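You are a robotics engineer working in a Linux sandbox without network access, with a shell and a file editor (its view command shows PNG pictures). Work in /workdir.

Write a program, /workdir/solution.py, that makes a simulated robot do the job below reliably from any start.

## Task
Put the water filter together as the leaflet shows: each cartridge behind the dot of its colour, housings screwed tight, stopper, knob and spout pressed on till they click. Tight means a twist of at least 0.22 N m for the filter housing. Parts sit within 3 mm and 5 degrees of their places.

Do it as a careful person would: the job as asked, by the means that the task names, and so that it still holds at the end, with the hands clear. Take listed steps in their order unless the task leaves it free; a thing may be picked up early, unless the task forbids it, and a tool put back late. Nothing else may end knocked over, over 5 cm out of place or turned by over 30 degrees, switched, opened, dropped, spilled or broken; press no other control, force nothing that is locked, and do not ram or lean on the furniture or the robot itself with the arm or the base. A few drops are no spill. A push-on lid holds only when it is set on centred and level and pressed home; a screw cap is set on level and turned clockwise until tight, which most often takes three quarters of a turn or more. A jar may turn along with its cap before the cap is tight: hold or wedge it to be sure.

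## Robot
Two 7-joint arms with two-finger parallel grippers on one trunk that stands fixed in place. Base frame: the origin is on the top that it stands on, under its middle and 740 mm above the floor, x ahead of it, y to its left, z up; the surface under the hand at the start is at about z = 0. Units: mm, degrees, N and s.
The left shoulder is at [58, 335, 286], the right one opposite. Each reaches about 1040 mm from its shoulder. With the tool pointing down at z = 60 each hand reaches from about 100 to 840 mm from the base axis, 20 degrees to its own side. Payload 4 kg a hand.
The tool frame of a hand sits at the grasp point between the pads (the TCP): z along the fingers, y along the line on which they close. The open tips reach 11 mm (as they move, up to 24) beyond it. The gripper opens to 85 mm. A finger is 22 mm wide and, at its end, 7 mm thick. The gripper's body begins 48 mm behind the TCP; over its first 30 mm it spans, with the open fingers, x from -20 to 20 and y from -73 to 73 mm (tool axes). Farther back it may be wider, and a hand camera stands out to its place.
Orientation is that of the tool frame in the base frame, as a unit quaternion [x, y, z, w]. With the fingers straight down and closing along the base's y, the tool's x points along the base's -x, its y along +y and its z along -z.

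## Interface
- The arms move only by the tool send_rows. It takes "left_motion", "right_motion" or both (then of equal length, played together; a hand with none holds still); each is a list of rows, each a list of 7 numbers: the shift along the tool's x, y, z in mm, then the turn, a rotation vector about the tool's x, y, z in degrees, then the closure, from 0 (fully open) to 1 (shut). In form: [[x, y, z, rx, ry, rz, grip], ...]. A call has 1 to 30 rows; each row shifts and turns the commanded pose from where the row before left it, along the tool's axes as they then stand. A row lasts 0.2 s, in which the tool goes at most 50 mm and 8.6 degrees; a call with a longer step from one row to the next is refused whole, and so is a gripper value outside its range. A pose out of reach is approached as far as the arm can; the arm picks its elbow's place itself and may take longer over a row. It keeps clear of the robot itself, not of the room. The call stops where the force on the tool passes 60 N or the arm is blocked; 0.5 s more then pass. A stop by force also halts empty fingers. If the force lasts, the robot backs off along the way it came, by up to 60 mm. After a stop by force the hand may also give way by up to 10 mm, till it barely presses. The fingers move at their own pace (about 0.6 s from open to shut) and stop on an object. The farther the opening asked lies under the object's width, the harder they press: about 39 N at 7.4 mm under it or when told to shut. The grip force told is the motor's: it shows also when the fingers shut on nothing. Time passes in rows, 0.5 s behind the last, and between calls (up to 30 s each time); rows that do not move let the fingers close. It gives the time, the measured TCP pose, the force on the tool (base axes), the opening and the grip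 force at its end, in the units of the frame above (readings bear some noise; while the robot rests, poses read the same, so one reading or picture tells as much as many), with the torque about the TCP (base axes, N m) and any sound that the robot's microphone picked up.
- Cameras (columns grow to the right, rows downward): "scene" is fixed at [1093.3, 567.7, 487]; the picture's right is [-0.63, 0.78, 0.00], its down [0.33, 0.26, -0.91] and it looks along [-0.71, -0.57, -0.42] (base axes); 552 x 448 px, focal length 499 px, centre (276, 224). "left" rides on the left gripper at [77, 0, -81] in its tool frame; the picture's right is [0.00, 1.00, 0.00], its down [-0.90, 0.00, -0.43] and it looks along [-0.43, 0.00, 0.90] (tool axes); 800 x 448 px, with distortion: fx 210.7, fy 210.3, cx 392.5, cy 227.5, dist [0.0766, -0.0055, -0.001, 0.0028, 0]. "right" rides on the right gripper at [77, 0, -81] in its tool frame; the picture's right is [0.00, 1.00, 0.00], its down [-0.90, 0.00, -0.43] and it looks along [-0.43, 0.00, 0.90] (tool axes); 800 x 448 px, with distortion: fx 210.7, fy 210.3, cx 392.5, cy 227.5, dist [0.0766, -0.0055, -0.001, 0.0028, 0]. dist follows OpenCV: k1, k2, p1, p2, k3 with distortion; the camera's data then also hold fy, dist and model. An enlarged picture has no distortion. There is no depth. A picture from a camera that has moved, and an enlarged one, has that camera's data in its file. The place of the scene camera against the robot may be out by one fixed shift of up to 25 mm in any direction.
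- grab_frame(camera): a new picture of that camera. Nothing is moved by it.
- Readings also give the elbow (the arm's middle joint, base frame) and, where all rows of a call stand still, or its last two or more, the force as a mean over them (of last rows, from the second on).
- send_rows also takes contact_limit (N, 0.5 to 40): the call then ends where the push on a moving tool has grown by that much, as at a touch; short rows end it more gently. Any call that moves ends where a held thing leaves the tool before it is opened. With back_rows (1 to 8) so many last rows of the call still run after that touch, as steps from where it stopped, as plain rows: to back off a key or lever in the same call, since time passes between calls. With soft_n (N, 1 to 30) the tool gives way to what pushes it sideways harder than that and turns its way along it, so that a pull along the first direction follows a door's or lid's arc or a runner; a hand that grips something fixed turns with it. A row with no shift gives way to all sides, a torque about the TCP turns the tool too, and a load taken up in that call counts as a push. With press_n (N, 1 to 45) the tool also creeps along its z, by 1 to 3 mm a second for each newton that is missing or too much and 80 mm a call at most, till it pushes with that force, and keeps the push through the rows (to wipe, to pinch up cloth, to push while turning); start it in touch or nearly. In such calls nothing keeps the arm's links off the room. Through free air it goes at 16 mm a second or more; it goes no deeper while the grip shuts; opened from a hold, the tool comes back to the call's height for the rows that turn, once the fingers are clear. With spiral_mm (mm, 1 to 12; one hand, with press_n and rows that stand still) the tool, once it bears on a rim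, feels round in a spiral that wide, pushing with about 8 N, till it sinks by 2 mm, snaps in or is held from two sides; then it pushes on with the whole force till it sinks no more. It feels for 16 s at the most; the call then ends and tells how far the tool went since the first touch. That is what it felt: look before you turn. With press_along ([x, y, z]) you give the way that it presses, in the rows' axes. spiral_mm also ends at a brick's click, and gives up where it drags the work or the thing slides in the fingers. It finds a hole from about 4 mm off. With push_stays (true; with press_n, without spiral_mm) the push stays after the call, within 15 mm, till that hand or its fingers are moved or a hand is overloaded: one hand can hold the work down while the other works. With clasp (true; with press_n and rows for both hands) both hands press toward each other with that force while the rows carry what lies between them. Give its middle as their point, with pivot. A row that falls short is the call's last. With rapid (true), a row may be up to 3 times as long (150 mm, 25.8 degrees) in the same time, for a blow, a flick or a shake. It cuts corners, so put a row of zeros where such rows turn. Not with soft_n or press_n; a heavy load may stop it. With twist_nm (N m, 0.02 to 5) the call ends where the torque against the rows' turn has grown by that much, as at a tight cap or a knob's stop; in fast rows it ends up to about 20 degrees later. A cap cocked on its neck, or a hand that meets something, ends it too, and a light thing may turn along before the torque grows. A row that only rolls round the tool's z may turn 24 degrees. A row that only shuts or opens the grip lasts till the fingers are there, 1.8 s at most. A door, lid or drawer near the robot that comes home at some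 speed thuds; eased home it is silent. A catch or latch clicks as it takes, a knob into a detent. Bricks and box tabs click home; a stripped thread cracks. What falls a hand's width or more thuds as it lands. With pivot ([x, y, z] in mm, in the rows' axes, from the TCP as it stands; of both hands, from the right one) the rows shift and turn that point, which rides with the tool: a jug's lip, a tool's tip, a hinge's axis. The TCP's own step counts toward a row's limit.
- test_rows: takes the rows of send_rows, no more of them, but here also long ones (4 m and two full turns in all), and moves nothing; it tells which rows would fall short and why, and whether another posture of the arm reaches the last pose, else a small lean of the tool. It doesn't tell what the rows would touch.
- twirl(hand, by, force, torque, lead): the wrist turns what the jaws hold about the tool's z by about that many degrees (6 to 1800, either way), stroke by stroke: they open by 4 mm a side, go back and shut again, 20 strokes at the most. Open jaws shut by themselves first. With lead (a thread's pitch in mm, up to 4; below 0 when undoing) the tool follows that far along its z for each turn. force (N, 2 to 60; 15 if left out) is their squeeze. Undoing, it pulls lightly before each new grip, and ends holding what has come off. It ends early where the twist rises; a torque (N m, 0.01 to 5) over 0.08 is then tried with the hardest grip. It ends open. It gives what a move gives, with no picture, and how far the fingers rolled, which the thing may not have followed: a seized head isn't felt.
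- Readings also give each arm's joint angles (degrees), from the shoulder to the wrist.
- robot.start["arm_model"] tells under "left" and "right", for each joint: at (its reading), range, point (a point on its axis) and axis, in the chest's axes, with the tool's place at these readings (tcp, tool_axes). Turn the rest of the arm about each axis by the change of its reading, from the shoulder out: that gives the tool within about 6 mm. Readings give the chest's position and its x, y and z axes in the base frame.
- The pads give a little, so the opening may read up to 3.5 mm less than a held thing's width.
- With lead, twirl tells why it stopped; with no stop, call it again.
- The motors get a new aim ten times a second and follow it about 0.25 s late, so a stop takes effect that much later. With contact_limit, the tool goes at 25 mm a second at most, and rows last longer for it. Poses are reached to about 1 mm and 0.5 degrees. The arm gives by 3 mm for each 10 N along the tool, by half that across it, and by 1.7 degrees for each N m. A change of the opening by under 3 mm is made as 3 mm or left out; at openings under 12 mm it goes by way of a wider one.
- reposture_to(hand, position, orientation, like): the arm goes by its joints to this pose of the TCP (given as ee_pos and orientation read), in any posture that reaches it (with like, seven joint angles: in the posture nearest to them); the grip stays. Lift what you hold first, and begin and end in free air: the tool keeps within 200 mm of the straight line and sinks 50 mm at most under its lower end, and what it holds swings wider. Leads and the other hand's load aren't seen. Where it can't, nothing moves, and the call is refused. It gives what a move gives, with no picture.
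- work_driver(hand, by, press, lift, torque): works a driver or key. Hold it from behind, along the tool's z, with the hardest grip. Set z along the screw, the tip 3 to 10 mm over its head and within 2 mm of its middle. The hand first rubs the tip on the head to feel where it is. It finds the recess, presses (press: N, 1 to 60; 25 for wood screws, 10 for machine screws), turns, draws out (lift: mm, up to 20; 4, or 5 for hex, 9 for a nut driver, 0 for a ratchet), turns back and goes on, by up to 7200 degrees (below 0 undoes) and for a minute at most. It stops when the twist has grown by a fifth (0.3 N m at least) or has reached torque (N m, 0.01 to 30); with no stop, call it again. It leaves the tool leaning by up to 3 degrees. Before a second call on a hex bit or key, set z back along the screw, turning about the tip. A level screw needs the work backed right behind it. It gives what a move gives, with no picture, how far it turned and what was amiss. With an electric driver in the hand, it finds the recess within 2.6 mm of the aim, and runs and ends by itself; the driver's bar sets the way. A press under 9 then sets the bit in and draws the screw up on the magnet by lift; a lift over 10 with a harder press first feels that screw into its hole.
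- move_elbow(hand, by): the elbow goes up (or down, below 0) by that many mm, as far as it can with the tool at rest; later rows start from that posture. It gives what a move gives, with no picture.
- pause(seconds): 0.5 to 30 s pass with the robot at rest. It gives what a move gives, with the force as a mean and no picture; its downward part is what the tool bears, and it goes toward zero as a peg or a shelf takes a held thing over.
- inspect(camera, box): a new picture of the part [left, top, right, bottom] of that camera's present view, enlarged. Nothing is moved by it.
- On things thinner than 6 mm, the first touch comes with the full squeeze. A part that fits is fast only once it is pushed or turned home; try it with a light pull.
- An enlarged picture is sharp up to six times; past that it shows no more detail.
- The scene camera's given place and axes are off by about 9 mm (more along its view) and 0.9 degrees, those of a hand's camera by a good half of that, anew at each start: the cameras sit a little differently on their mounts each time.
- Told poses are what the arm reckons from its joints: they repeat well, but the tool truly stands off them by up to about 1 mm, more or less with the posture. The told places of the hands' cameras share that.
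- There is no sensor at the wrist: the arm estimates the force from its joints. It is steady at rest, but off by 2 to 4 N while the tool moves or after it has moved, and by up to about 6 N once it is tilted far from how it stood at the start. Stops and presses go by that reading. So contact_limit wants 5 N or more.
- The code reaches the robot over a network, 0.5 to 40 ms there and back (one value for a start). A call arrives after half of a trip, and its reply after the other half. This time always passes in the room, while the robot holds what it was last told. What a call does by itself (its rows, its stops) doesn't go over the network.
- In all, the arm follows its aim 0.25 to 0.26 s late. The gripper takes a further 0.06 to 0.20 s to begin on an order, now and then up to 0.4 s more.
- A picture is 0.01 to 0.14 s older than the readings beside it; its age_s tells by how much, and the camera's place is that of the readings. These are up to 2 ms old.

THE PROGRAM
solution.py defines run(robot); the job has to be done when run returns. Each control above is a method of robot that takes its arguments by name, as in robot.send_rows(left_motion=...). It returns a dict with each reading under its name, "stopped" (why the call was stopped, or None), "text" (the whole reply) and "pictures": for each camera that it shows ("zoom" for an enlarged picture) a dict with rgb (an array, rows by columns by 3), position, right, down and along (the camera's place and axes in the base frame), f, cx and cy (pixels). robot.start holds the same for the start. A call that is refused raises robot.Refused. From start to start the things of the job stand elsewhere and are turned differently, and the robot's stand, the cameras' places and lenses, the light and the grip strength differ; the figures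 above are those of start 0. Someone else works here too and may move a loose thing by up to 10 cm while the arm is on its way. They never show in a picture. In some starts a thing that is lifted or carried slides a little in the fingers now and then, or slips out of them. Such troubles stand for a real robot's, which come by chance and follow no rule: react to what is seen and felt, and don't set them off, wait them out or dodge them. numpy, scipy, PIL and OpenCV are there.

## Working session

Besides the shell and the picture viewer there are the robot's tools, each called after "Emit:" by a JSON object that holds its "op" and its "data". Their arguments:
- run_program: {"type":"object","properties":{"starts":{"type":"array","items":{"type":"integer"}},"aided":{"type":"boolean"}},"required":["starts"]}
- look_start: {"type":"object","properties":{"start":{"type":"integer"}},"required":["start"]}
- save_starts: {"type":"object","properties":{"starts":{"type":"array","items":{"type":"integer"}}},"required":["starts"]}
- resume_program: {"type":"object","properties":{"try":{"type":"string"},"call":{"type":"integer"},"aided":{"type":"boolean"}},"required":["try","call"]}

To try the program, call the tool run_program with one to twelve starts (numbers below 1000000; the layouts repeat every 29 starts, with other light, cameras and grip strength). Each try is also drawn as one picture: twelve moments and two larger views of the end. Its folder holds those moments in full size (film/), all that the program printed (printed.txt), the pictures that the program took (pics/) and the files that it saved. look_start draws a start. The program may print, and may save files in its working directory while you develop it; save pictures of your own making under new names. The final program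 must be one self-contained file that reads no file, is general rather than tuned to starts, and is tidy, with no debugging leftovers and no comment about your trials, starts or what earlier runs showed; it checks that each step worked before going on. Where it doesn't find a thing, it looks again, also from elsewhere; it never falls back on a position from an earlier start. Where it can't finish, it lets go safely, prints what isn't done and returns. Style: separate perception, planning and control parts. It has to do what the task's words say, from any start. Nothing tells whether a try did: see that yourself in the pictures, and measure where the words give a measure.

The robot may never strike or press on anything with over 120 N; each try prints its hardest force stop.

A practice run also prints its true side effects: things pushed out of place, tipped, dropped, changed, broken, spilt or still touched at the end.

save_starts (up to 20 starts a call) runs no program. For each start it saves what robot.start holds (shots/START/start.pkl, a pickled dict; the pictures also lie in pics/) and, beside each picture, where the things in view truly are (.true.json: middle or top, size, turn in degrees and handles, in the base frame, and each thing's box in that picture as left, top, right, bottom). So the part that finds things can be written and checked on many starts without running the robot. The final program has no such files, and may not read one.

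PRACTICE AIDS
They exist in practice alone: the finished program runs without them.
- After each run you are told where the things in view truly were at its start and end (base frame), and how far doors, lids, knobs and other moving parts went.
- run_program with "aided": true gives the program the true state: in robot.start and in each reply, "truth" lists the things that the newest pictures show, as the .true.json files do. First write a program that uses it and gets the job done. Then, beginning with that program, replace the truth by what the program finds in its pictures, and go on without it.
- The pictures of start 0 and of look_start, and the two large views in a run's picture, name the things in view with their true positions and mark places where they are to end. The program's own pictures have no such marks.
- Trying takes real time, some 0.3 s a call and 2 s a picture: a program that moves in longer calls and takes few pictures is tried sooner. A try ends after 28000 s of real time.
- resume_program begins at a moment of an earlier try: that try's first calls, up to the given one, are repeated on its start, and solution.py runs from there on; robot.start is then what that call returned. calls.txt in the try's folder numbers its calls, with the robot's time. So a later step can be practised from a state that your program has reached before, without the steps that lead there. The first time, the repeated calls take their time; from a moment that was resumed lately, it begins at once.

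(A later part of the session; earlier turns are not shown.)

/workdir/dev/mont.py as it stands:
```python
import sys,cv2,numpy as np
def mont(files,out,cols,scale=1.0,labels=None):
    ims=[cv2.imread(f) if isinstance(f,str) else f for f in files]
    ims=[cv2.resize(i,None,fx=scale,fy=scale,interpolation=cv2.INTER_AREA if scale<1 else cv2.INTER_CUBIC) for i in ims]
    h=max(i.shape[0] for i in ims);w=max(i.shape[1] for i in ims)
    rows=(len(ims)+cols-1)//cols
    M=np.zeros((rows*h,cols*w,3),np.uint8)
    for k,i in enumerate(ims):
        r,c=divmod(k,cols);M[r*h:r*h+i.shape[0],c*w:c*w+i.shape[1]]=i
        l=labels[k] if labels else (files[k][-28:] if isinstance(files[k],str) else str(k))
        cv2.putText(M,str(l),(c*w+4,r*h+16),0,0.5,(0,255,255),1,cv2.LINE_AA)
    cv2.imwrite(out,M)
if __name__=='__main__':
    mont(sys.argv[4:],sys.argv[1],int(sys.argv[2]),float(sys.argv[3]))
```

```bash
cd /workdir && sed -n 75,293p src/32_grips.py
```

```text
    source: Pose
    posture: np.ndarray
    approach: np.ndarray
    lift: np.ndarray

    def lifted(self, arm):
        """The posture in which the pick ends."""
        tool = self.source @ self.grip.pose
        return arm.follow(self.posture[None], tool.shifted(self.approach), tool.shifted(self.lift))[0][0, -1]


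@dataclass
class Placement:
    """From `posture` the hand comes down against `hover` till the part is at `target` and leaves by `retreat`."""
    cost: float
    target: Pose
    posture: np.ndarray
    hover: np.ndarray
    retreat: np.ndarray


def spins(pose):
    """A pose turned about its own z all the way round, beginning with its x in an upright plane."""
    up = pose.R[2]
    first = heading(up) if abs(up[2]) < 0.9 else 0.0
    return [pose @ flat_pose(0, 0, first + yaw) for yaw in range(0, 360, 15)]


def lookalikes(kind, pose):
    """All poses in which a part fills the same room."""
    poses = [pose] + [pose @ Pose(2 * kind.middle, turn(EX, 180))] * kind.reversible
    return [spun for pose in poses for spun in spins(pose)] if kind.round else poses


def laid_flat(thing, spots, seed):
    """A random few ways to lay a part just over spots of the table without turning it over, each a list of poses."""
    kind, rests = thing.kind, fallen(thing.kind, 2.5)
    ways = [lookalikes(kind, Pose(spot) @ rest)[::12] for spot in spots for rest in rests
            if abs(rest.z[2] - rests[0].z[2]) < 0.01 and (kind.round or rest.R[2] @ thing.pose.R[2] > -0.5)]
    return [ways[i] for i in np.random.default_rng(seed).permutation(len(ways))[:20]]


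def laden(kind, held, width):
    """Spheres of the hand together with a part at a pose in the tool frame."""
    return np.vstack([hand_spheres(width), np.c_[held.apply(kind.skin), np.zeros(len(kind.skin))]])


LIFTS = unit(np.vstack([EZ, circle(0.4, 6) + EZ, circle(1.3, 8) + EZ, circle(4, 8) + EZ]))


def crowding(room):
    return 2.5 * max(0.0, 6.5 - room)


def fitting(planner, tools, openings):
    """Which tool poses leave room for the hand at each of the openings."""
    return np.all([planner.hand_clearance(tools, hand_spheres(opening)) > 0.3 for opening in openings], 0)


# A ring's wall is best pinched with the fingertips past its underside: how far they sink, and how wide they are open.
RING_SINK, RING_OPENING = 6.5, 13.0


def plan_shove(planner, ring, grip):
    """The least shift of a ring toward the gripped side that leaves a gap for the fingertips under it, or None."""
    tool = (ring @ grip.pose).backed(-RING_SINK)
    shoves = np.arange(0, 10.1)[:, None] * unit(ring.R @ (grip.pose.p * [1, 1, 0]))
    tools, spheres = [tool.shifted(shove) for shove in shoves], hand_spheres(RING_OPENING)
    tips = spheres[spheres[:, 2] > fingertip(RING_OPENING) - 5]
    clear = (planner.hand_clearance(tools, tips) > 3.2) & (planner.hand_clearance(tools, spheres) > 0.3)
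    return shoves[clear.argmax()] if clear.any() else None


def plan_pick(planner, thing, grip, lifting=True):
    """The easiest way to take a thing by a grip, or None; the planner must not know the thing."""
    sources = lookalikes(thing.kind, thing.pose)
    tools = [source @ grip.pose for source in sources]
    loaded, picks = laden(thing.kind, grip.pose.inv(), grip.width), []
    for source, tool, fits in zip(sources, tools, fitting(planner, tools, (grip.opening, grip.width))):
        if not fits or tool.z[2] > -0.5:
            continue
        way_in = planner.way_out(tool, hand_spheres(grip.opening), [-tool.z], 70)
        way_up = way_in and (planner.way_out(tool, loaded, LIFTS, 40) if lifting else (EZ, np.inf))
        found = way_up and planner.posture([tool.shifted(way_in[0]), tool, tool.shifted(way_up[0])])
        if found:
            cost = grip.cost + found[0] + crowding(way_in[1]) + angle_between(way_up[0], EZ) / 4
            if thing.kind is RING:
                shove = plan_shove(planner, source, grip)
                cost += 20 if shove is None else np.linalg.norm(shove) / 2
            picks.append(Pick(cost, grip, source, found[1], way_in[0], way_up[0]))
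    return min(picks, key=lambda pick: pick.cost, default=None)


def plan_placement(planner, neighbours, kind, grip, targets, since):
    """The easiest way to set a part held by a grip down at one of the targets, or None."""
    tools = [target @ grip.pose for target in targets]
    loaded, placements = laden(kind, grip.pose.inv(), grip.width), []
    for target, tool, fits in zip(targets, tools, fitting(planner, tools, (grip.release, grip.width))):
        if not fits or clearance(neighbours, target.apply(kind.skin), 0.0) < -1:
            continue
        steps = np.arange(40, 261, 10)
        free = planner.hand_clearance([tool.raised(step) for step in steps], loaded) > FREE_AIR
        way_down = free.any() and planner.way_out(tool, hand_spheres(grip.width), [EZ], steps[free.argmax()])
        way_back = way_down and planner.way_out(tool, hand_spheres(grip.release), [-tool.z], 70)
        found = way_back and planner.posture([tool.shifted(way_down[0]), tool, tool.shifted(way_back[0])], since)
        if found:
            cost = found[0] + crowding(min(way_down[1], way_back[1]))
            placements.append(Placement(cost, target, found[1], way_down[0], way_back[0]))
    return min(placements, key=lambda placement: placement.cost, default=None)


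def roomier_shifts(solids, thing):
    """The level shifts by which a thing slides past the solids to more room, the best first."""
    shifts = circle(1, 16)[:, None] * np.arange(0, 46, 1.5)[:, None]
    gaps = clearance(solids, (thing.pose.apply(thing.kind.skin) + shifts[:, :, None])[..., None, :], 0.0, 35.0)
    free = np.minimum.accumulate(gaps.min(2), 1) > min(gaps[0, 0].min(), 0) - 1
    gain = (gaps.mean(2) - gaps[0, 0].mean()) * free
    return [shifts[i, gain[i].argmax()] for i in np.argsort(-gain.max(1)) if gain[i].max() > 0.2]


def plan_push(planner, thing, shifts):
    """A way to push a thing by one of the shifts with shut fingertips, as (posture, start pose, stroke), or None."""
    heights, spheres = thing.pose.apply(thing.kind.skin)[:, 2], hand_spheres(0)

    def gaps(tools):
        return clearance(thing.solids, np.stack([tool.apply(spheres[:, :3]) for tool in tools]), spheres[:, 3])

    for shift in shifts:
        for height, yaw in product(np.arange(heights.min() + 1, heights.max() - 2, 3), range(0, 360, 90)):
            centred = Pose([*thing.middle[:2], height + fingertip(0)], tool_down(heading(shift) + yaw))
            line = [centred.shifted(step * unit(shift)) for step in range(-110, 20, 1)]
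            near = gaps(line) < 0
            start, stroke = line[near.argmax() - 4], shift + 4 * unit(shift)
            way = [start.raised(by) for by in (90, 60, 40, 20, 10)] + [start.shifted(stroke * i / 5) for i in range(6)]
            way += [way[-1].raised(by) for by in (20, 50, 90)]
            if near.any() and gaps(way[:6]).min() > 1 and planner.hand_clearance(way, spheres).min() > 0.8:
                found = planner.posture(way)
                if found:
                    return found[1], start, stroke
    return None


def plan_transfer(planners, surcharge, neighbours, thing, options, goals):
    """The easiest (hand, pick, targets) that brings a thing to a goal, or None.

    `planners` holds a planner for each hand, and `surcharge` rates a hand with a grip. `goals` are lists of
    target poses, the best first; with None in their place the thing is only gripped where it is.
    """
    def work_out(hand, grip):
        """Yields (cost, None) before each slow step, so that the most promising way is always pursued first."""
        planner, extra = planners[hand], surcharge(hand, grip)
        yield extra + grip.cost + 6, None
        pick = plan_pick(planner, thing, grip, goals is not None)
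        if not pick:
            return
        for rank, targets in enumerate([None] if goals is None else goals):
            cost = extra + pick.cost + 3 * rank
            yield cost + 3, None
            placement = targets and plan_placement(planner, neighbours, thing.kind, grip, targets, pick.posture)
            if targets and not placement:
                continue
            cost += placement.cost if placement else 3
            yield cost, None
            if not planner.route(pick.posture, hand_spheres(grip.opening)):
                return
            if not placement or planner.route(placement.posture, laden(thing.kind, grip.pose.inv(), grip.width),
                                              pick.lifted(planner.arm)):
                yield cost, (hand, pick, targets)

    ways = heapq.merge(*(work_out(hand, grip) for grip, hand in product(options, planners)), key=lambda way: way[0])
    return next((plan for _, plan in ways if plan), None)


def spare_spots(scene, thing, near):
    """A few bare places on the table, with room around them, where a thing can wait; those near a point first."""
    points = scene.base.apply([[x, y, 0] for x in range(-440, 441, 30) for y in range(-290, 91, 30)])
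    room = clearance(scene.solids(thing)[1:], (points[:, None] + EZ * np.array([[10], [60], [110]])), 0.0, 140.0)
    spots = []
    for i in np.argsort(np.linalg.norm(points - near, axis=1) - 3 * room):
        if (len(spots) < 5 and room[i] > 62 and all(np.linalg.norm(points[i] - spot) > 85 for spot in spots)
                and scene.is_bare(points[i], 45)):
            spots.append(points[i])
    return spots


@dataclass(eq=False)
class Seat:
    """A place on the base, with the part that is mounted there once it is."""
    name: str
    kind: Kind
    foot: Pose
    part: Thing = None
    attempts: int = 0

    def __post_init__(self):
        self.mouth, self.loose, self.home = (self.foot.raised(level) for level in LEVELS[self.kind])

    def fill(self, thing):
        thing.pose, thing.mounted, self.part = self.home, True, thing

    def holds(self, thing):
        """Whether a thing is on this seat, fastened or not; a ring that sits aslant goes down under the housing."""
        offset = self.home.local(thing.middle) - thing.kind.middle
        upright = abs(thing.pose.z[2]) if thing.kind.reversible else thing.pose.z[2]
        sideways, height, slant = (2.5, 7.5, 0.95) if thing.kind is RING else (4, 9, 0.99)
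        return np.hypot(*offset[:2]) < sideways and abs(offset[2]) < height and upright > slant


def leaflet_steps(base, dots):
    """The seats in the leaflet's order; those of one step may be filled in any order."""
    def seat(name, kind, place):
        return Seat(name, kind, base @ Pose([*place, 0]))

    bosses = list(zip(dots, BOSSES))
    return [[seat("knob", KNOB, TAP_STEM), seat("stopper", STOPPER, DRAIN_HOLE)],
            [seat(f"ring behind the {dot} dot", RING, boss) for dot, boss in bosses],
            [seat(f"{dot} cartridge", CARTRIDGES[dot], boss) for dot, boss in bosses],
            [seat(f"housing behind the {dot} dot", HOUSING, boss) for dot, boss in bosses],
            [seat("spout", SPOUT, SPOUT_HOLE)]]
```

```bash
cd /workdir && cat dev/showfit.py | head -30; python3 dev/showfit.py 046_start217:90 046_start217:91 046_start217:95 046_start217:96 046_start217:98 046_start217:102 046_start217:105 046_start217:112 2>&1 | tail -5
```

```text
import sys;sys.path.insert(0,'dev')
from lib import *
K={k.name:k for k in KIT}
ims=[]
for a in sys.argv[1:]:
    r,n=a.split(':');v=loadv(f'runs/{r}/fit{int(n):03d}');k=K[v.d['kind']]
    im=draw(v,k,Pose(*v.d['prior']),col=(0,0,255));draw(v,k,Pose(*v.d['result']),im)
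    im[v.free<.5]=im[v.free<.5]*.6+np.array([40,0,40])
    s=420/max(im.shape[:2]);ims.append(cv2.copyMakeBorder(x:=cv2.resize(im,None,fx=s,fy=s,interpolation=cv2.INTER_AREA),0,420-x.shape[0],0,4,0))
rows=[np.hstack(ims[i:i+4]) for i in range(0,len(ims),4)];w=max(r.shape[1] for r in rows)
cv2.imwrite('dev/o/m.png',np.vstack([np.pad(r,((0,0),(0,w-r.shape[1]),(0,0))) for r in rows]))
```

View /workdir/dev/o/m.png

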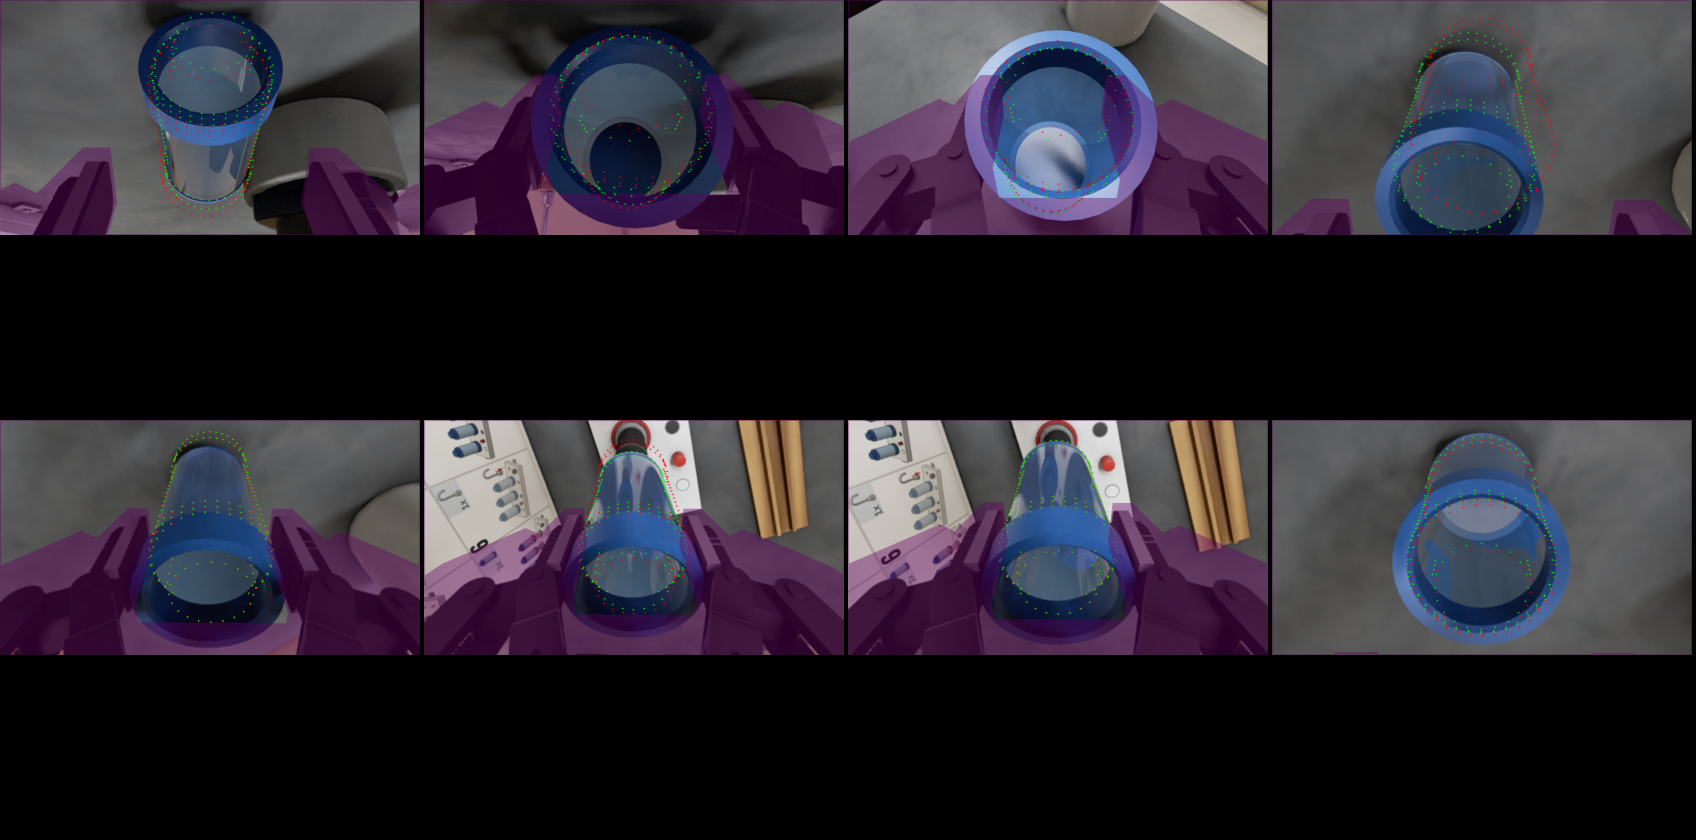

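```bash
cd /workdir && n=$(grep -n "housing slipped" runs/046_start217/log.txt | head -1 | cut -d: -f1); tail -n +$n runs/046_start217/log.txt | grep -v "< plan none\|> plan\|STATE\| send " | sed 's/  */ /g' | cut -c1-330 | head -75
```

```text
PRINT housing behind the black dot: the housing slipped out of the fingers
> put_away
 > back_off
> advance housing behind the orange dot
 > seek housing
 #366 623s repo l [235.1, -52.6, 224.1] F[0.1, 0.7, 0.1] w0.0 [41, 24, -34, 97, 15, 64, 1] 
 #369 631s repo l [157.6, 41.1, 224.7] F[1.0, -0.9, 1.7] w85.1 [16, 14, -65, 116, 15, 59, 111] 
 find housing [(0.7, [154.0, -89.0, 28.0], 91)] cpu 1
 guesses housing [[(0.68, 0.68, [623.0, -81.0, 69.0], 106), (0.43, 0.0, [598.0, -88.0, 77.0], 78)], [(0.28, 0.28, [562.0, -67.0, 90.0], 52)], [(0.26, 0.25, [38.0, -97.0, 43.0], 111)]] cpu 6
 truth []
 #372 642s repo l [530.6, -46.2, 231.3] F[-0.5, 0.2, 0.3] w85.1 [28, 36, -24, 76, 24, 59, 144] 
 #375 651s repo l [604.9, -68.8, 255.7] F[1.4, 1.4, 1.1] w85.1 [25, 41, -21, 63, 16, 59, -5] 
 fit066 housing v2 q0.09 d[ 0.9 -1.7 0.4] r[-1.8 -0. 13.1] 
 fit067 housing v2 q0.16 d[-2.9 0.2 2.8] r[ 7.4 0. -8.6] 
 IDENT housing q0.12 [598.7 -85.4 73.4] 
 #378 654s repo l [555.4, -55.1, 272.1] F[0.8, 1.6, -0.6] w85.1 [25, 33, -21, 74, 15, 56, -8] 
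 #381 663s repo l [479.3, -34.0, 247.1] F[-1.2, 0.7, 2.5] w85.1 [27, 29, -28, 84, 25, 58, 139] 
 fit068 housing v2 q0.12 d[-1. 0. -2.1] r[11.9 0. -3.6] 
 IDENT housing q0.00 [562.7 -65.8 91. ] 
 #384 671s repo l [5.8, -125.3, 224.3] F[2.0, 0.2, 1.6] w85.1 [64, 34, -53, 90, 28, 70, 18] 
 #387 678s repo l [92.3, -94.5, 224.7] F[0.8, -0.1, 2.4] w85.1 [62, 24, -33, 96, 15, 64, -100] 
 fit069 housing v2 q0.18 d[-3.7 0.1 -2. ] r[ 2.2 -0. -4.5] 
 IDENT housing q0.14 [ 36.2 -94.9 44.5] 
 > look_everywhere
 #390 683s repo l [730.2, 51.1, 205.8] F[0.0, -0.9, 2.4] w85.1 [27, 54, 21, 43, -24, 72, -152] 
 #393 686s repo l [643.5, 212.6, 233.6] F[-1.3, -1.5, 2.1] w85.1 [20, 43, 20, 57, -14, 81, -143] 
 #396 689s repo l [487.7, 37.3, 233.4] F[1.2, 2.4, 2.3] w85.1 [41, 32, 11, 78, -6, 71, -129] 
 #399 692s repo l [368.5, 238.4, 233.8] F[-1.6, -0.7, 0.6] w85.1 [17, 7, 0, 114, 0, 59, -116] 
 #402 695s repo l [207.8, 59.5, 233.3] F[-0.1, 0.6, 1.5] w85.1 [40, 6, -23, 115, 3, 59, -125] 
 guesses housing [[(0.46, 0.46, [23.0, -92.0, 28.0], 93), (0.35, 0.0, [28.0, -93.0, 52.0], 126), (0.31, 0.0, [13.0, -104.0, 52.0], 123)], [(0.23, 0.23, [-45.0, -170.0, 28.0], 91)], [(0.18, 0.18, [-33.0, -98.0, 28.0], 91), (0.17, 0.0, [-32.0, -90.0, 29.0], 90), (0.15, 0.0, [-21.0, -90.0, 50.0], 71)]] cpu 34
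 truth []
 #405 728s repo l [72.6, -70.9, 207.5] F[0.1, 0.9, 0.2] w85.1 [62, 23, -36, 103, 15, 59, -123] 
 #408 735s repo l [18.5, -134.9, 207.0] F[0.4, 2.7, 2.2] w85.1 [77, 30, -28, 90, 15, 64, -8] 
 fit070 housing v2 q0.40 d[0.4 0.4 0.5] r[-0.6 0. -2.9] 
 fit071 housing v2 q0.23 d[-1.1 -1.8 1.3] r[-4.3 0. -1.2] 
 fit072 housing v2 q0.22 d[-1.4 1. 0. ] r[ 1.1 0. -1.8] 
 IDENT housing q0.40 [ 23.4 -92.6 27.2] 
 #411 740s repo l [37.4, -47.3, 379.0] F[0.2, 0.7, 1.8] w85.1 [76, 9, -16, 84, -3, 86, -1] 
 #412 747s repo l [5.1, -149.6, 207.0] F[1.3, 0.2, 2.2] w85.1 [79, 31, -27, 87, 15, 65, -129] 
 #415 749s repo l [-89.8, -165.7, 207.6] F[-1.6, 1.3, 1.0] w85.1 [82, 40, -45, 79, 29, 72, -128] 
 #416 759s repo l [-89.1, -165.9, 207.4] F[-0.9, 1.7, 1.9] w85.1 [82, 40, -45, 79, 29, 72, 51] 
 fit073 housing v2 q0.28 d[ 4.3 0.7 -0.5] r[-0.9 -0. -3.8] 
 IDENT housing q0.28 [ -41.7 -173.9 28.3] 
 #419 764s repo l [-51.3, -141.1, 208.1] F[-0.2, 0.9, 2.9] w85.1 [75, 37, -49, 86, 29, 70, -8] 
 #422 771s repo l [61.1, -67.8, 189.3] F[1.3, 0.6, 2.7] w85.1 [51, 23, -37, 109, -1, 48, -104] 
 fit074 housing v2 q0.14 d[0.2 6.9 0.1] r[-0.3 0. 0.7] 
 fit075 housing v2 q0.12 d[ 0.2 2.3 -4.3] r[ 0.8 -0. -2.5] 
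 fit076 housing v2 q0.11 d[ 1.1 -1.3 0.2] r[-1. 0. 0.8] 
 IDENT housing q0.14 [-39.5 -96. 28.1] 
 < seek cpu 52
 > audit
 #425 775s repo l [514.6, 14.7, 245.5] F[0.9, 1.0, 0.6] w85.1 [35, 36, 0, 67, 0, 77, -135] 
 > sits_home black cartridge black cartridge
 fit077 black cartridge v1 q0.85 d[0.8 0.1 0.3] r[ 0.1 0.1 -0. ] 
 < sits_home True cpu 0
 > sits_home orange cartridge orange cartridge
 fit078 orange cartridge v1 q0.87 d[ 0.8 -0. 0.5] r[-0. 0.1 -0. ] 
 < sits_home True cpu 0
< advance cpu 53
> advance housing behind the black dot
 < plan left cost 2 gripcost 0 z[0.0, 0.0, -1.0] open 68.6 in[-0. -0. 70.] lift[ 0. 0. 40.] q[ 62. 25. -14. 102. 7. 54. -139.] to [525.9 -50.3 40.1] cpu 1
 < plan left cost 8 gripcost 0 z[0.0, 0.0, -1.0] open 68.6 in[-0. -0. 70.] lift[ 0. 0. 40.] q[ 3. 15. -61. 126. 18. 48. -135.] to [525.9 -50.3 40.1] cpu 2
 < plan right cost 5 gripcost 0 z[0.0, 0.0, -1.0] open 68.6 in[-0. -0. 70.] lift[ 0. 0. 40.] q[ 67. 35. -25. 86. 16. 62. 130.] to [525.9 -50.3 40.1] cpu 2
 < plan right cost 5 gripcost 0 z[0.0, 0.0, -1.0] open 68.6 in[-0. -0. 70.] lift[ 0. 0. 40.] q[ 61. 41. -22. 75. 15. 67. 141.] to [525.9 -50.3 40.1] cpu 2
 < plan left cost 32 gripcost 18 z[0.5, 0.0, -0.87] open 49 in[ 24.7 -24.7 60.6] lift[22.3 0. 55.7] q[ 7. 19. -47. 124. 8. 73. -16.] to [525.9 -50.3 40.1] cpu 2
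 < plan left cost 18 gripcost 10 z[-0.87, 0.0, -0.5] open 68.6 in[ 14.9 -32.7 60.1] lift[ 0. 0. 40.] q[ 66. 61. -17. 58. 8. 93. -15.] to [190.9 -75.4 0.1] cpu 2
 > regrip housing left
 > take housing
 #431 791s repo l [177.9, -140.1, 137.9] F[0.0, -0.8, 0.6] w69.1 [66, 57, -17, 55, 7, 99, -134] 
 #432 798s repo l [178.4, -140.1, 88.2] F[0.9, 1.4, 2.4] w69.1 [66, 61, -17, 58, 8, 93, -15] 
 fit079 housing v1 q0.75 d[-0.2 -1.7 0.1] r[0.4 0. 0.1] 
 fit080 housing v1 q0.48 d[-0.3 0.4 -0.3] r[ 0.2 0. -0.1] 
 fit081 housing v2 q0.63 d[ 0.2 -0.2 0.3] r[-0.2 -0. 0.2] 
 > lift
 < lift True cpu 0
```

```bash
cd /workdir && cat src/23_scene.py
```

```text
# ======================================================================
# Perception: the things on the table
# ======================================================================

# Areas are given by their low and high corner in the base's frame.
TABLE_AREA = np.array([[-640, -440], [640, 380]])
KIT_AREA = np.array([[-600, -360], [600, 240]])
LEAFLET_AREA = np.array([[-100, 40], [200, 260]])
BASE_AREA = np.array([[-179, -59], [179, 59]])

SURE, LIKELY, POSSIBLE = 0.5, 0.33, 0.15    # how well a thing matches in wide pictures
GOOD, PRESENT = 0.48, 0.28                  # and in close ones


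@dataclass(eq=False)
class Thing:
    """One thing of the kit; its pose is None while it is not known."""
    kind: Kind
    pose: Pose = None
    quality: float = 0.0
    mounted: bool = False
    examined: bool = False      # whether close pictures have ruled out other ways it might lie
    origin: np.ndarray = None   # where its middle was when it was first gripped

    @property
    def solids(self):
        return [solid.placed(self.pose) for solid in self.kind.solids]

    @property
    def middle(self):
        return self.pose.apply(self.kind.middle)

    def overlaps(self, solids):
        """Whether the thing's core lies in one of the solids."""
        core = filling(self.kind) if self.kind is RING else np.vstack([filling(self.kind), self.kind.middle])
        return (clearance(solids, self.pose.apply(core)[:, None], 0.0) < -1).mean() > 0.2


def resting(kind, R, level=0.0):
    """Pose of a thing turned by R that rests on a level, its middle over the origin."""
    return Pose([*-(R @ kind.middle)[:2], level - (kind.hull @ R[2]).min()], R)


def standing(kind, level=0.0):
    yaws = {LEAFLET: range(-18, 19, 3), BLOCK: range(0, 180, 6), BOARD: range(0, 180, 4), SPOUT: range(0, 360, 15)}
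    return [resting(kind, turn(EZ, yaw), level) for yaw in yaws.get(kind, [0])]


def fallen(kind, level=0.0):
    """The ways in which a thing may lie."""
    if kind is RING:
        return []
    if kind is SPOUT:
        return [resting(kind, turn(EZ, yaw) @ turn(EY, 90 + slope) @ turn(EZ, side * roll), level)
                for yaw in range(0, 360, 12) for slope, roll in ((6, 90), (8, 116), (-6, 90)) for side in (1, -1)]
    slope = {HOUSING: 1.2, STOPPER: 0.0}.get(kind, 0.0)
    rests = [resting(kind, turn(EZ, yaw) @ turn(EY, 90 + slope), level)
             for yaw in range(0, 180 if kind.reversible else 360, 15)]
    return rests + [resting(kind, turn(EX, 180), level)] * (not kind.reversible)


def leaning(kind, level):
    """The ways in which a thing may lean on another."""
    tilts = (20, 35, 50, 70) if kind is RING else (30, 55, 72) + (108, 125, 150) * (not kind.reversible)
    return [resting(kind, turn(EZ, yaw) @ turn(EY, tilt) @ turn(EZ, roll), level)
            for yaw in range(0, 360, 15) for tilt in tilts for roll in ((0,) if kind.round else (90, -90))]


def level_under(point, solids):
    """The height of the first solid that lies under a point."""
    heights = np.arange(point[2], -2, -0.5)
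    plumb = point * [1, 1, 0] + heights[:, None] * EZ
    return heights[(clearance(solids, plumb[:, None], 0.0) < 0).argmax()] if len(heights) else 0.0


def leans(pose):
    return 0.2 < abs(pose.z[2]) <= 0.998


def freedom(kind, pose, sideways):
    """Spread and axes for `fit` of a thing that rests on something, known to `sideways` mm."""
    if abs(pose.z[2]) > 0.998 or kind is LEAFLET:
        return [sideways, sideways, 0.7, 0.3, 0.3, 0 if kind.round else 1.5 * sideways], np.eye(3)
    level, spin = unit(np.cross(EZ, pose.z)), 0 if kind.round else 3
    spread = [1, 1, 1, 2.5, spin, 2.5] if leans(pose) else [1, 1, 0.6, 1, spin, 1.5]
    return sideways * np.array(spread), np.c_[level, pose.z, np.cross(level, pose.z)]


def meet(area, other):
    return bool((other[0] < area[1]).all() and (area[0] < other[1]).all())


def best_views(views, point):
    """The few views that show a point largest and most from above."""
    return sorted(views, key=lambda view: view.pixel_size(point) / unit(view.pose.p - point)[2] ** 2
                  + 99 * (not view.sees(point[None])[0]))[:4]


def rate(kind, views, pose, solids):
    """The thing that fits wide views best near a pose."""
    views = best_views(views, pose.apply(kind.middle))
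    pose, quality = fit(kind, views, pose, *freedom(kind, pose, 3.0), solids, coarse=4.0)
    return Thing(kind, pose, quality * colour_share(kind, views, pose))


def identify(rivals, views, solids):
    """The thing that fits close views best near any of some rival matches, or lying flat in the place of the first."""
    kind, first = rivals[0].kind, rivals[0]

    def refit(pose):
        match = Thing(kind, *fit_closely(kind, views, pose, *freedom(kind, pose, 3.0), solids))
        match.quality = 0 if match.overlaps(solids) else match.quality - 0.04 * leans(pose)
        if kind is STOPPER:     # the rings and the drain's washer have outlines much like its own
            match.quality *= ramp(colour_share(kind, views, match.pose, (0, 0.75)), 0.6, 0.9)
        return match

    poses = [rival.pose for rival in rivals[:4]]
    if kind in (KNOB, STOPPER):
        spot = Pose([*first.middle[:2], level_under(first.middle, solids)])
        rests = [rate(kind, views, spot @ rest, solids) for rest in standing(kind) + fallen(kind)]
        poses += [rest.pose for rest in sorted(rests, key=lambda rest: -rest.quality)[:4]]
    poses += [first.pose.turned(turn(EX, 4), first.middle)] * bool(abs(first.pose.z[2]) > 0.998)
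    return max(map(refit, poses), key=lambda match: match.quality)


def distinct(things, solids):
    """The things, best first, without those that take up the room of a solid or of a better one."""
    kept = []
    for thing in sorted(things, key=lambda thing: -thing.quality):
        if not thing.overlaps(solids + [solid for other in kept for solid in other.solids]):
            kept.append(thing)
    return kept


class Scene:
    """What is known of the table: the base's pose, the things about it and the pictures they were found in."""

    def __init__(self, base):
        self.base, self.things, self.views = base, [Thing(kind) for kind in KIT], []

    def of_kind(self, kind):
        return [thing for thing in self.things if thing.kind is kind]

    def solids(self, without=None):
        return room_solids(self.base) + self.thing_solids(without)

    def thing_solids(self, without=None):
        return [solid for thing in self.things if thing.pose and thing is not without for solid in thing.solids]

    def around(self, point, reach):
        return self.base.local(point)[:2] + np.array([[-reach], [reach]])

    def haunts(self, kind, area):
        """Where and how a kind of thing may rest in an area, likeliest first, as (area, rests)."""
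        if kind not in LEVELS:
            yield LEAFLET_AREA if kind is LEAFLET else area, standing(kind)
            return
        holder, level = HOLDERS.get(kind, (None, 0.0))
        for thing in self.of_kind(holder):
            if thing.pose and meet(area, self.around(thing.middle, 119)):
                yield self.around(thing.middle, 119), standing(kind, level)
        yield area, standing(kind)
        yield area, fallen(kind)
        if meet(area, BASE_AREA):
            yield BASE_AREA, standing(kind, LEVELS[kind][1]) + standing(kind, DECK) + fallen(kind, DECK)
        for thing in self.of_kind(BOARD) + self.of_kind(BLOCK):
            if thing.pose and meet(area, self.around(thing.middle, 119)):
                top = thing.kind.hull[:, 2].max()
                yield self.around(thing.middle, 119), standing(kind, top) + fallen(kind, top)

    def matches(self, kind, views, area, rests, count):
        """The best few matches of a kind of thing in an area, where no known thing is."""
        solids, known = self.solids(), [thing.middle for thing in self.of_kind(kind) if thing.pose]
        found = [Thing(kind, pose) for _, pose in (search(kind, views, self.base, area, rests, 40) if rests else [])]
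        found = [match for match in found if not match.overlaps(solids)
                 and all(np.linalg.norm((match.middle - middle) * [1, 1, 0.5]) > 18 for middle in known)]
        return [rate(kind, views, match.pose, solids) for match in found[:count]]

    def find(self, things, views, area, least=LIKELY):
        """Searches an area for those of some like things that are missing; tells whether all are found."""
        kind, missing, solids, found = things[0].kind, [thing for thing in things if not thing.pose], self.solids(), []
        for haunt in self.haunts(kind, area):
            if sum(match.quality > SURE for match in found) >= len(missing):
                break
            found = distinct(found + self.matches(kind, views, *haunt, 3 + 2 * len(missing)), solids)
        for thing, match in zip(missing, found):
            if match.quality > least:
                thing.pose, thing.quality = match.pose, match.quality
        return all(thing.pose for thing in missing)

    def merit(self, thing, match):
        """How good a match for a lost part is, less what the survey showed there while the part was elsewhere."""
        origins = [other.origin for other in self.of_kind(thing.kind) if other.origin is not None]
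        if thing.origin is None or np.linalg.norm(origins - match.middle, axis=1).min() < 30:
            return match.quality
        return match.quality - 0.5 * rate(thing.kind, self.views, match.pose, room_solids(self.base)).quality

    def guesses(self, thing, views, area):
        """The places in an area where a lost part may be, likeliest first, each as a list of rival matches."""
        kind, solids, places = thing.kind, self.solids(), []
        haunts = [*self.haunts(kind, area), (area, leaning(kind, 3))]
        haunts += [(BASE_AREA, leaning(kind, DECK))] * meet(area, BASE_AREA)
        found = [match for haunt in haunts for match in self.matches(kind, views, *haunt, 4)]
        for match in sorted(found, key=lambda match: -match.quality):
            if match.quality > POSSIBLE and not match.overlaps(solids):
                rivals = next((place for place in places if np.linalg.norm(place[0].middle - match.middle) < 45), None)
                if rivals:
                    rivals.append(match)
                else:
                    places.append([match])
        return sorted(places, key=lambda place: -self.merit(thing, place[0]))

    def survey(self, views):
        """Searches the table for whatever is missing; the spout, which is slow to match, first by its block."""
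        self.views = views
        for kind in dict.fromkeys(KIT):
            things, block = self.of_kind(kind), self.of_kind(BLOCK)[0]
            if not (kind is SPOUT and block.pose and self.find(things, views, self.around(block.middle, 119))):
                self.find(things, views, KIT_AREA)
        for view in views:
            view.maps.clear()

    def in_sight(self, view, thing):
        """Whether a view would show most of a thing, large enough to tell it."""
        points = thing.pose.apply(outline(thing.kind, thing.pose, view.pose.p, 60)[0])
        shown = view.sees(points) & unhidden(points, view.pose.p, self.thing_solids(thing))
        return shown.mean() > 0.75 and view.pixel_size(thing.middle) < 1.9

    def review(self, views, without=None):
        """Follows loose things that the views show to have moved; tells whether any has."""
        moved = False
        for thing in self.things:
            if thing is without or thing.mounted or not thing.pose or thing.kind is LEAFLET:
                continue
            showing = [view for view in views if self.in_sight(view, thing)]
            if showing and rate(thing.kind, showing, thing.pose, self.solids(thing)).quality < 0.4 * LIKELY:
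                before, thing.pose = thing.pose, None
                self.find([thing], views, self.around(before.p, 119), SURE)
                thing.pose = thing.pose or before
                moved |= thing.pose.gap(before)[0] > 5
        return moved

    def is_bare(self, point, radius):
        """Whether the survey saw the table about a point, and the blue hose does not run there."""
        patch = point + np.vstack([circle(radius * share, 24) for share in (0.3, 0.65, 1.0)])
        views = [view for view in self.views if view.sees(patch).all()]
        blue = [sample(view.colour("blue"), view.project(patch)).mean() for view in views]
        return bool(blue) and min(blue) < 0.03
```

```bash
cd /workdir && python3 dev/showfit.py 046_start217:69 046_start217:70 046_start217:71 046_start217:73 2>&1 | tail -5; n=$(grep -n "#493 " runs/046_start217/log.txt | head -1 | cut -d: -f1); sed -n "$((n-22)),$((n))p" runs/046_start217/log.txt | sed 's/  */ /g' | cut -c1-200; grep -n "def loadv" -A14 dev/lib.py; ls runs/046_start217 | head -20 | tr '\n' ' '
```

```text
 < plan none cpu 0
 > plan housing
 < plan left cost 8 gripcost 6 z[0.0, 0.0, -1.0] open 61.6 in[-0. -0. 70.] lift[ 0. 0. 40.] q[ 50. 33. -41. 97. 25. 60. 81.] to [525.9 -50.3 40.1] cpu 1
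 > plan housing
 < plan right cost 5 gripcost 0 z[0.0, 0.0, -1.0] open 68.6 in[-0. -0. 70.] lift[ 0. 0. 40.] q[ 67. 35. -25. 86. 16. 62. 130.] to [525.9 -50.3 40.1] cpu 2
 > plan housing
 < plan right cost 4 gripcost 0 z[0.0, 0.0, -1.0] open 68.6 in[-0. -0. 70.] lift[ 0. 0. 40.] q[ 52. 31. -27. 94. 16. 59. 141.] to [525.9 -50.3 40.1] cpu 3
 > plan housing
 < plan left cost 8 gripcost 6 z[0.0, 0.0, -1.0] open 61.6 in[-0. -0. 70.] lift[ 0. 0. 40.] q[ 43. 21. -39. 113. 17. 51. 88.] to [525.9 -50.3 40.1] cpu 2
 > plan housing
 < plan right cost 5 gripcost 0 z[0.0, 0.0, -1.0] open 68.6 in[-0. -0. 70.] lift[ 0. 0. 40.] q[ 61. 41. -22. 75. 15. 67. 141.] to [525.9 -50.3 40.1] cpu 2
 > plan housing
 < plan left cost 31 gripcost 10 z[-0.87, 0.0, -0.5] open 68.6 in[-23.3 -28.8 59.4] lift[-16.7 -28.9 83.6] q[ 98. 59. -18. 64. 24. 91. 10.] to [130.9 164.6 0.1] cpu 12
 > regrip housing left
 > take housing
 #485 964s send l [434.5, -50.5, 212.7] F[1.2, 0.4, 0.5] w69.1 
 #486 967s repo l [34.7, -146.6, 223.2] F[0.0, 1.4, 1.4] w69.1 [52, 40, -43, 83, -1, 69, 57] 
 #487 969s repo l [-283.2, 36.1, 302.3] F[-0.8, 1.2, 1.6] w69.1 [75, 41, -57, 92, -21, 67, 33] 
 #488 972s repo l [-12.4, -137.3, 86.8] F[-2.1, -1.3, -0.6] w69.1 [98, 59, -18, 64, 24, 91, 10] 
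 #489 973s send l [-12.8, -137.3, 87.0] F[-2.2, -1.1, -0.2] w69.1 
 fit090 housing v1 q0.33 d[-1.9 1.5 4.4] r[-0.1 0. -0.6] 
 #492 974s send l [-15.6, -137.2, 81.6] F[-1.2, -0.1, 1.6] w69.1 
 #493 977s send l [-0.5, -118.0, 43.4] F[-1.6, 0.7, 1.0] w69.1 {'contact_limit': 8.0} 
10:def loadv(f):
11-    d=pickle.load(open(f if f.endswith('.pkl') else f+'.pkl','rb'))
12-    v=View(cv2.imdecode(d['png'],1)[...,::-1].astype(np.float32),Pose(*d['pose']),d['focal'],d['centre'],d['dist'],cv2.imdecode(d['mask'],0).astype(np.float32))
13-    v.d={k:x for k,x in d.items() if k not in('rgb','png','mask')}
14-    return v
15-def draw(v,kind,pose,im=None,col=(0,255,0),hiders=()):
16-    im=bgr(v.rgb) if im is None else im
17-    p,t=outline(kind,pose,v.pose.p,200);P=pose.apply(p);P=P[unhidden(P,v.pose.p,hiders)]
18-    for q in v.project(P): cv2.circle(im,(int(round(q[0]*8)),int(round(q[1]*8))),6,col,-1,cv2.LINE_AA,3)
19-    return im
20-KN={'tap knob':KNOB,'drain stopper':STOPPER,'sealing ring':RING,'filter housing':HOUSING,'filter spout':SPOUT,'small block':BLOCK,'ribbed board':BOARD,'filter leaflet':LEAFLET,**{c+' cartridge':k for c,k in CARTRIDGES.items()}}
21-def truth_centre(kind,pose):
22-    if kind is LEAFLET: return pose.apply([0,96.5,133])
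23-    h=kind.hull;return pose.apply((h.min(0)+h.max(0))/2)
24-def bgr(a,g=.8): return (255*(np.clip(a,0,255)/255.)**g)[...,::-1].astype(np.uint8).copy()
calls.txt film film.png fit001.pkl fit002.pkl fit003.pkl fit004.pkl fit005.pkl fit006.pkl fit007.pkl fit008.pkl fit009.pkl fit010.pkl fit011.pkl fit012.pkl fit013.pkl fit014.pkl fit015.pkl fit016.pkl fit017.pkl 
```

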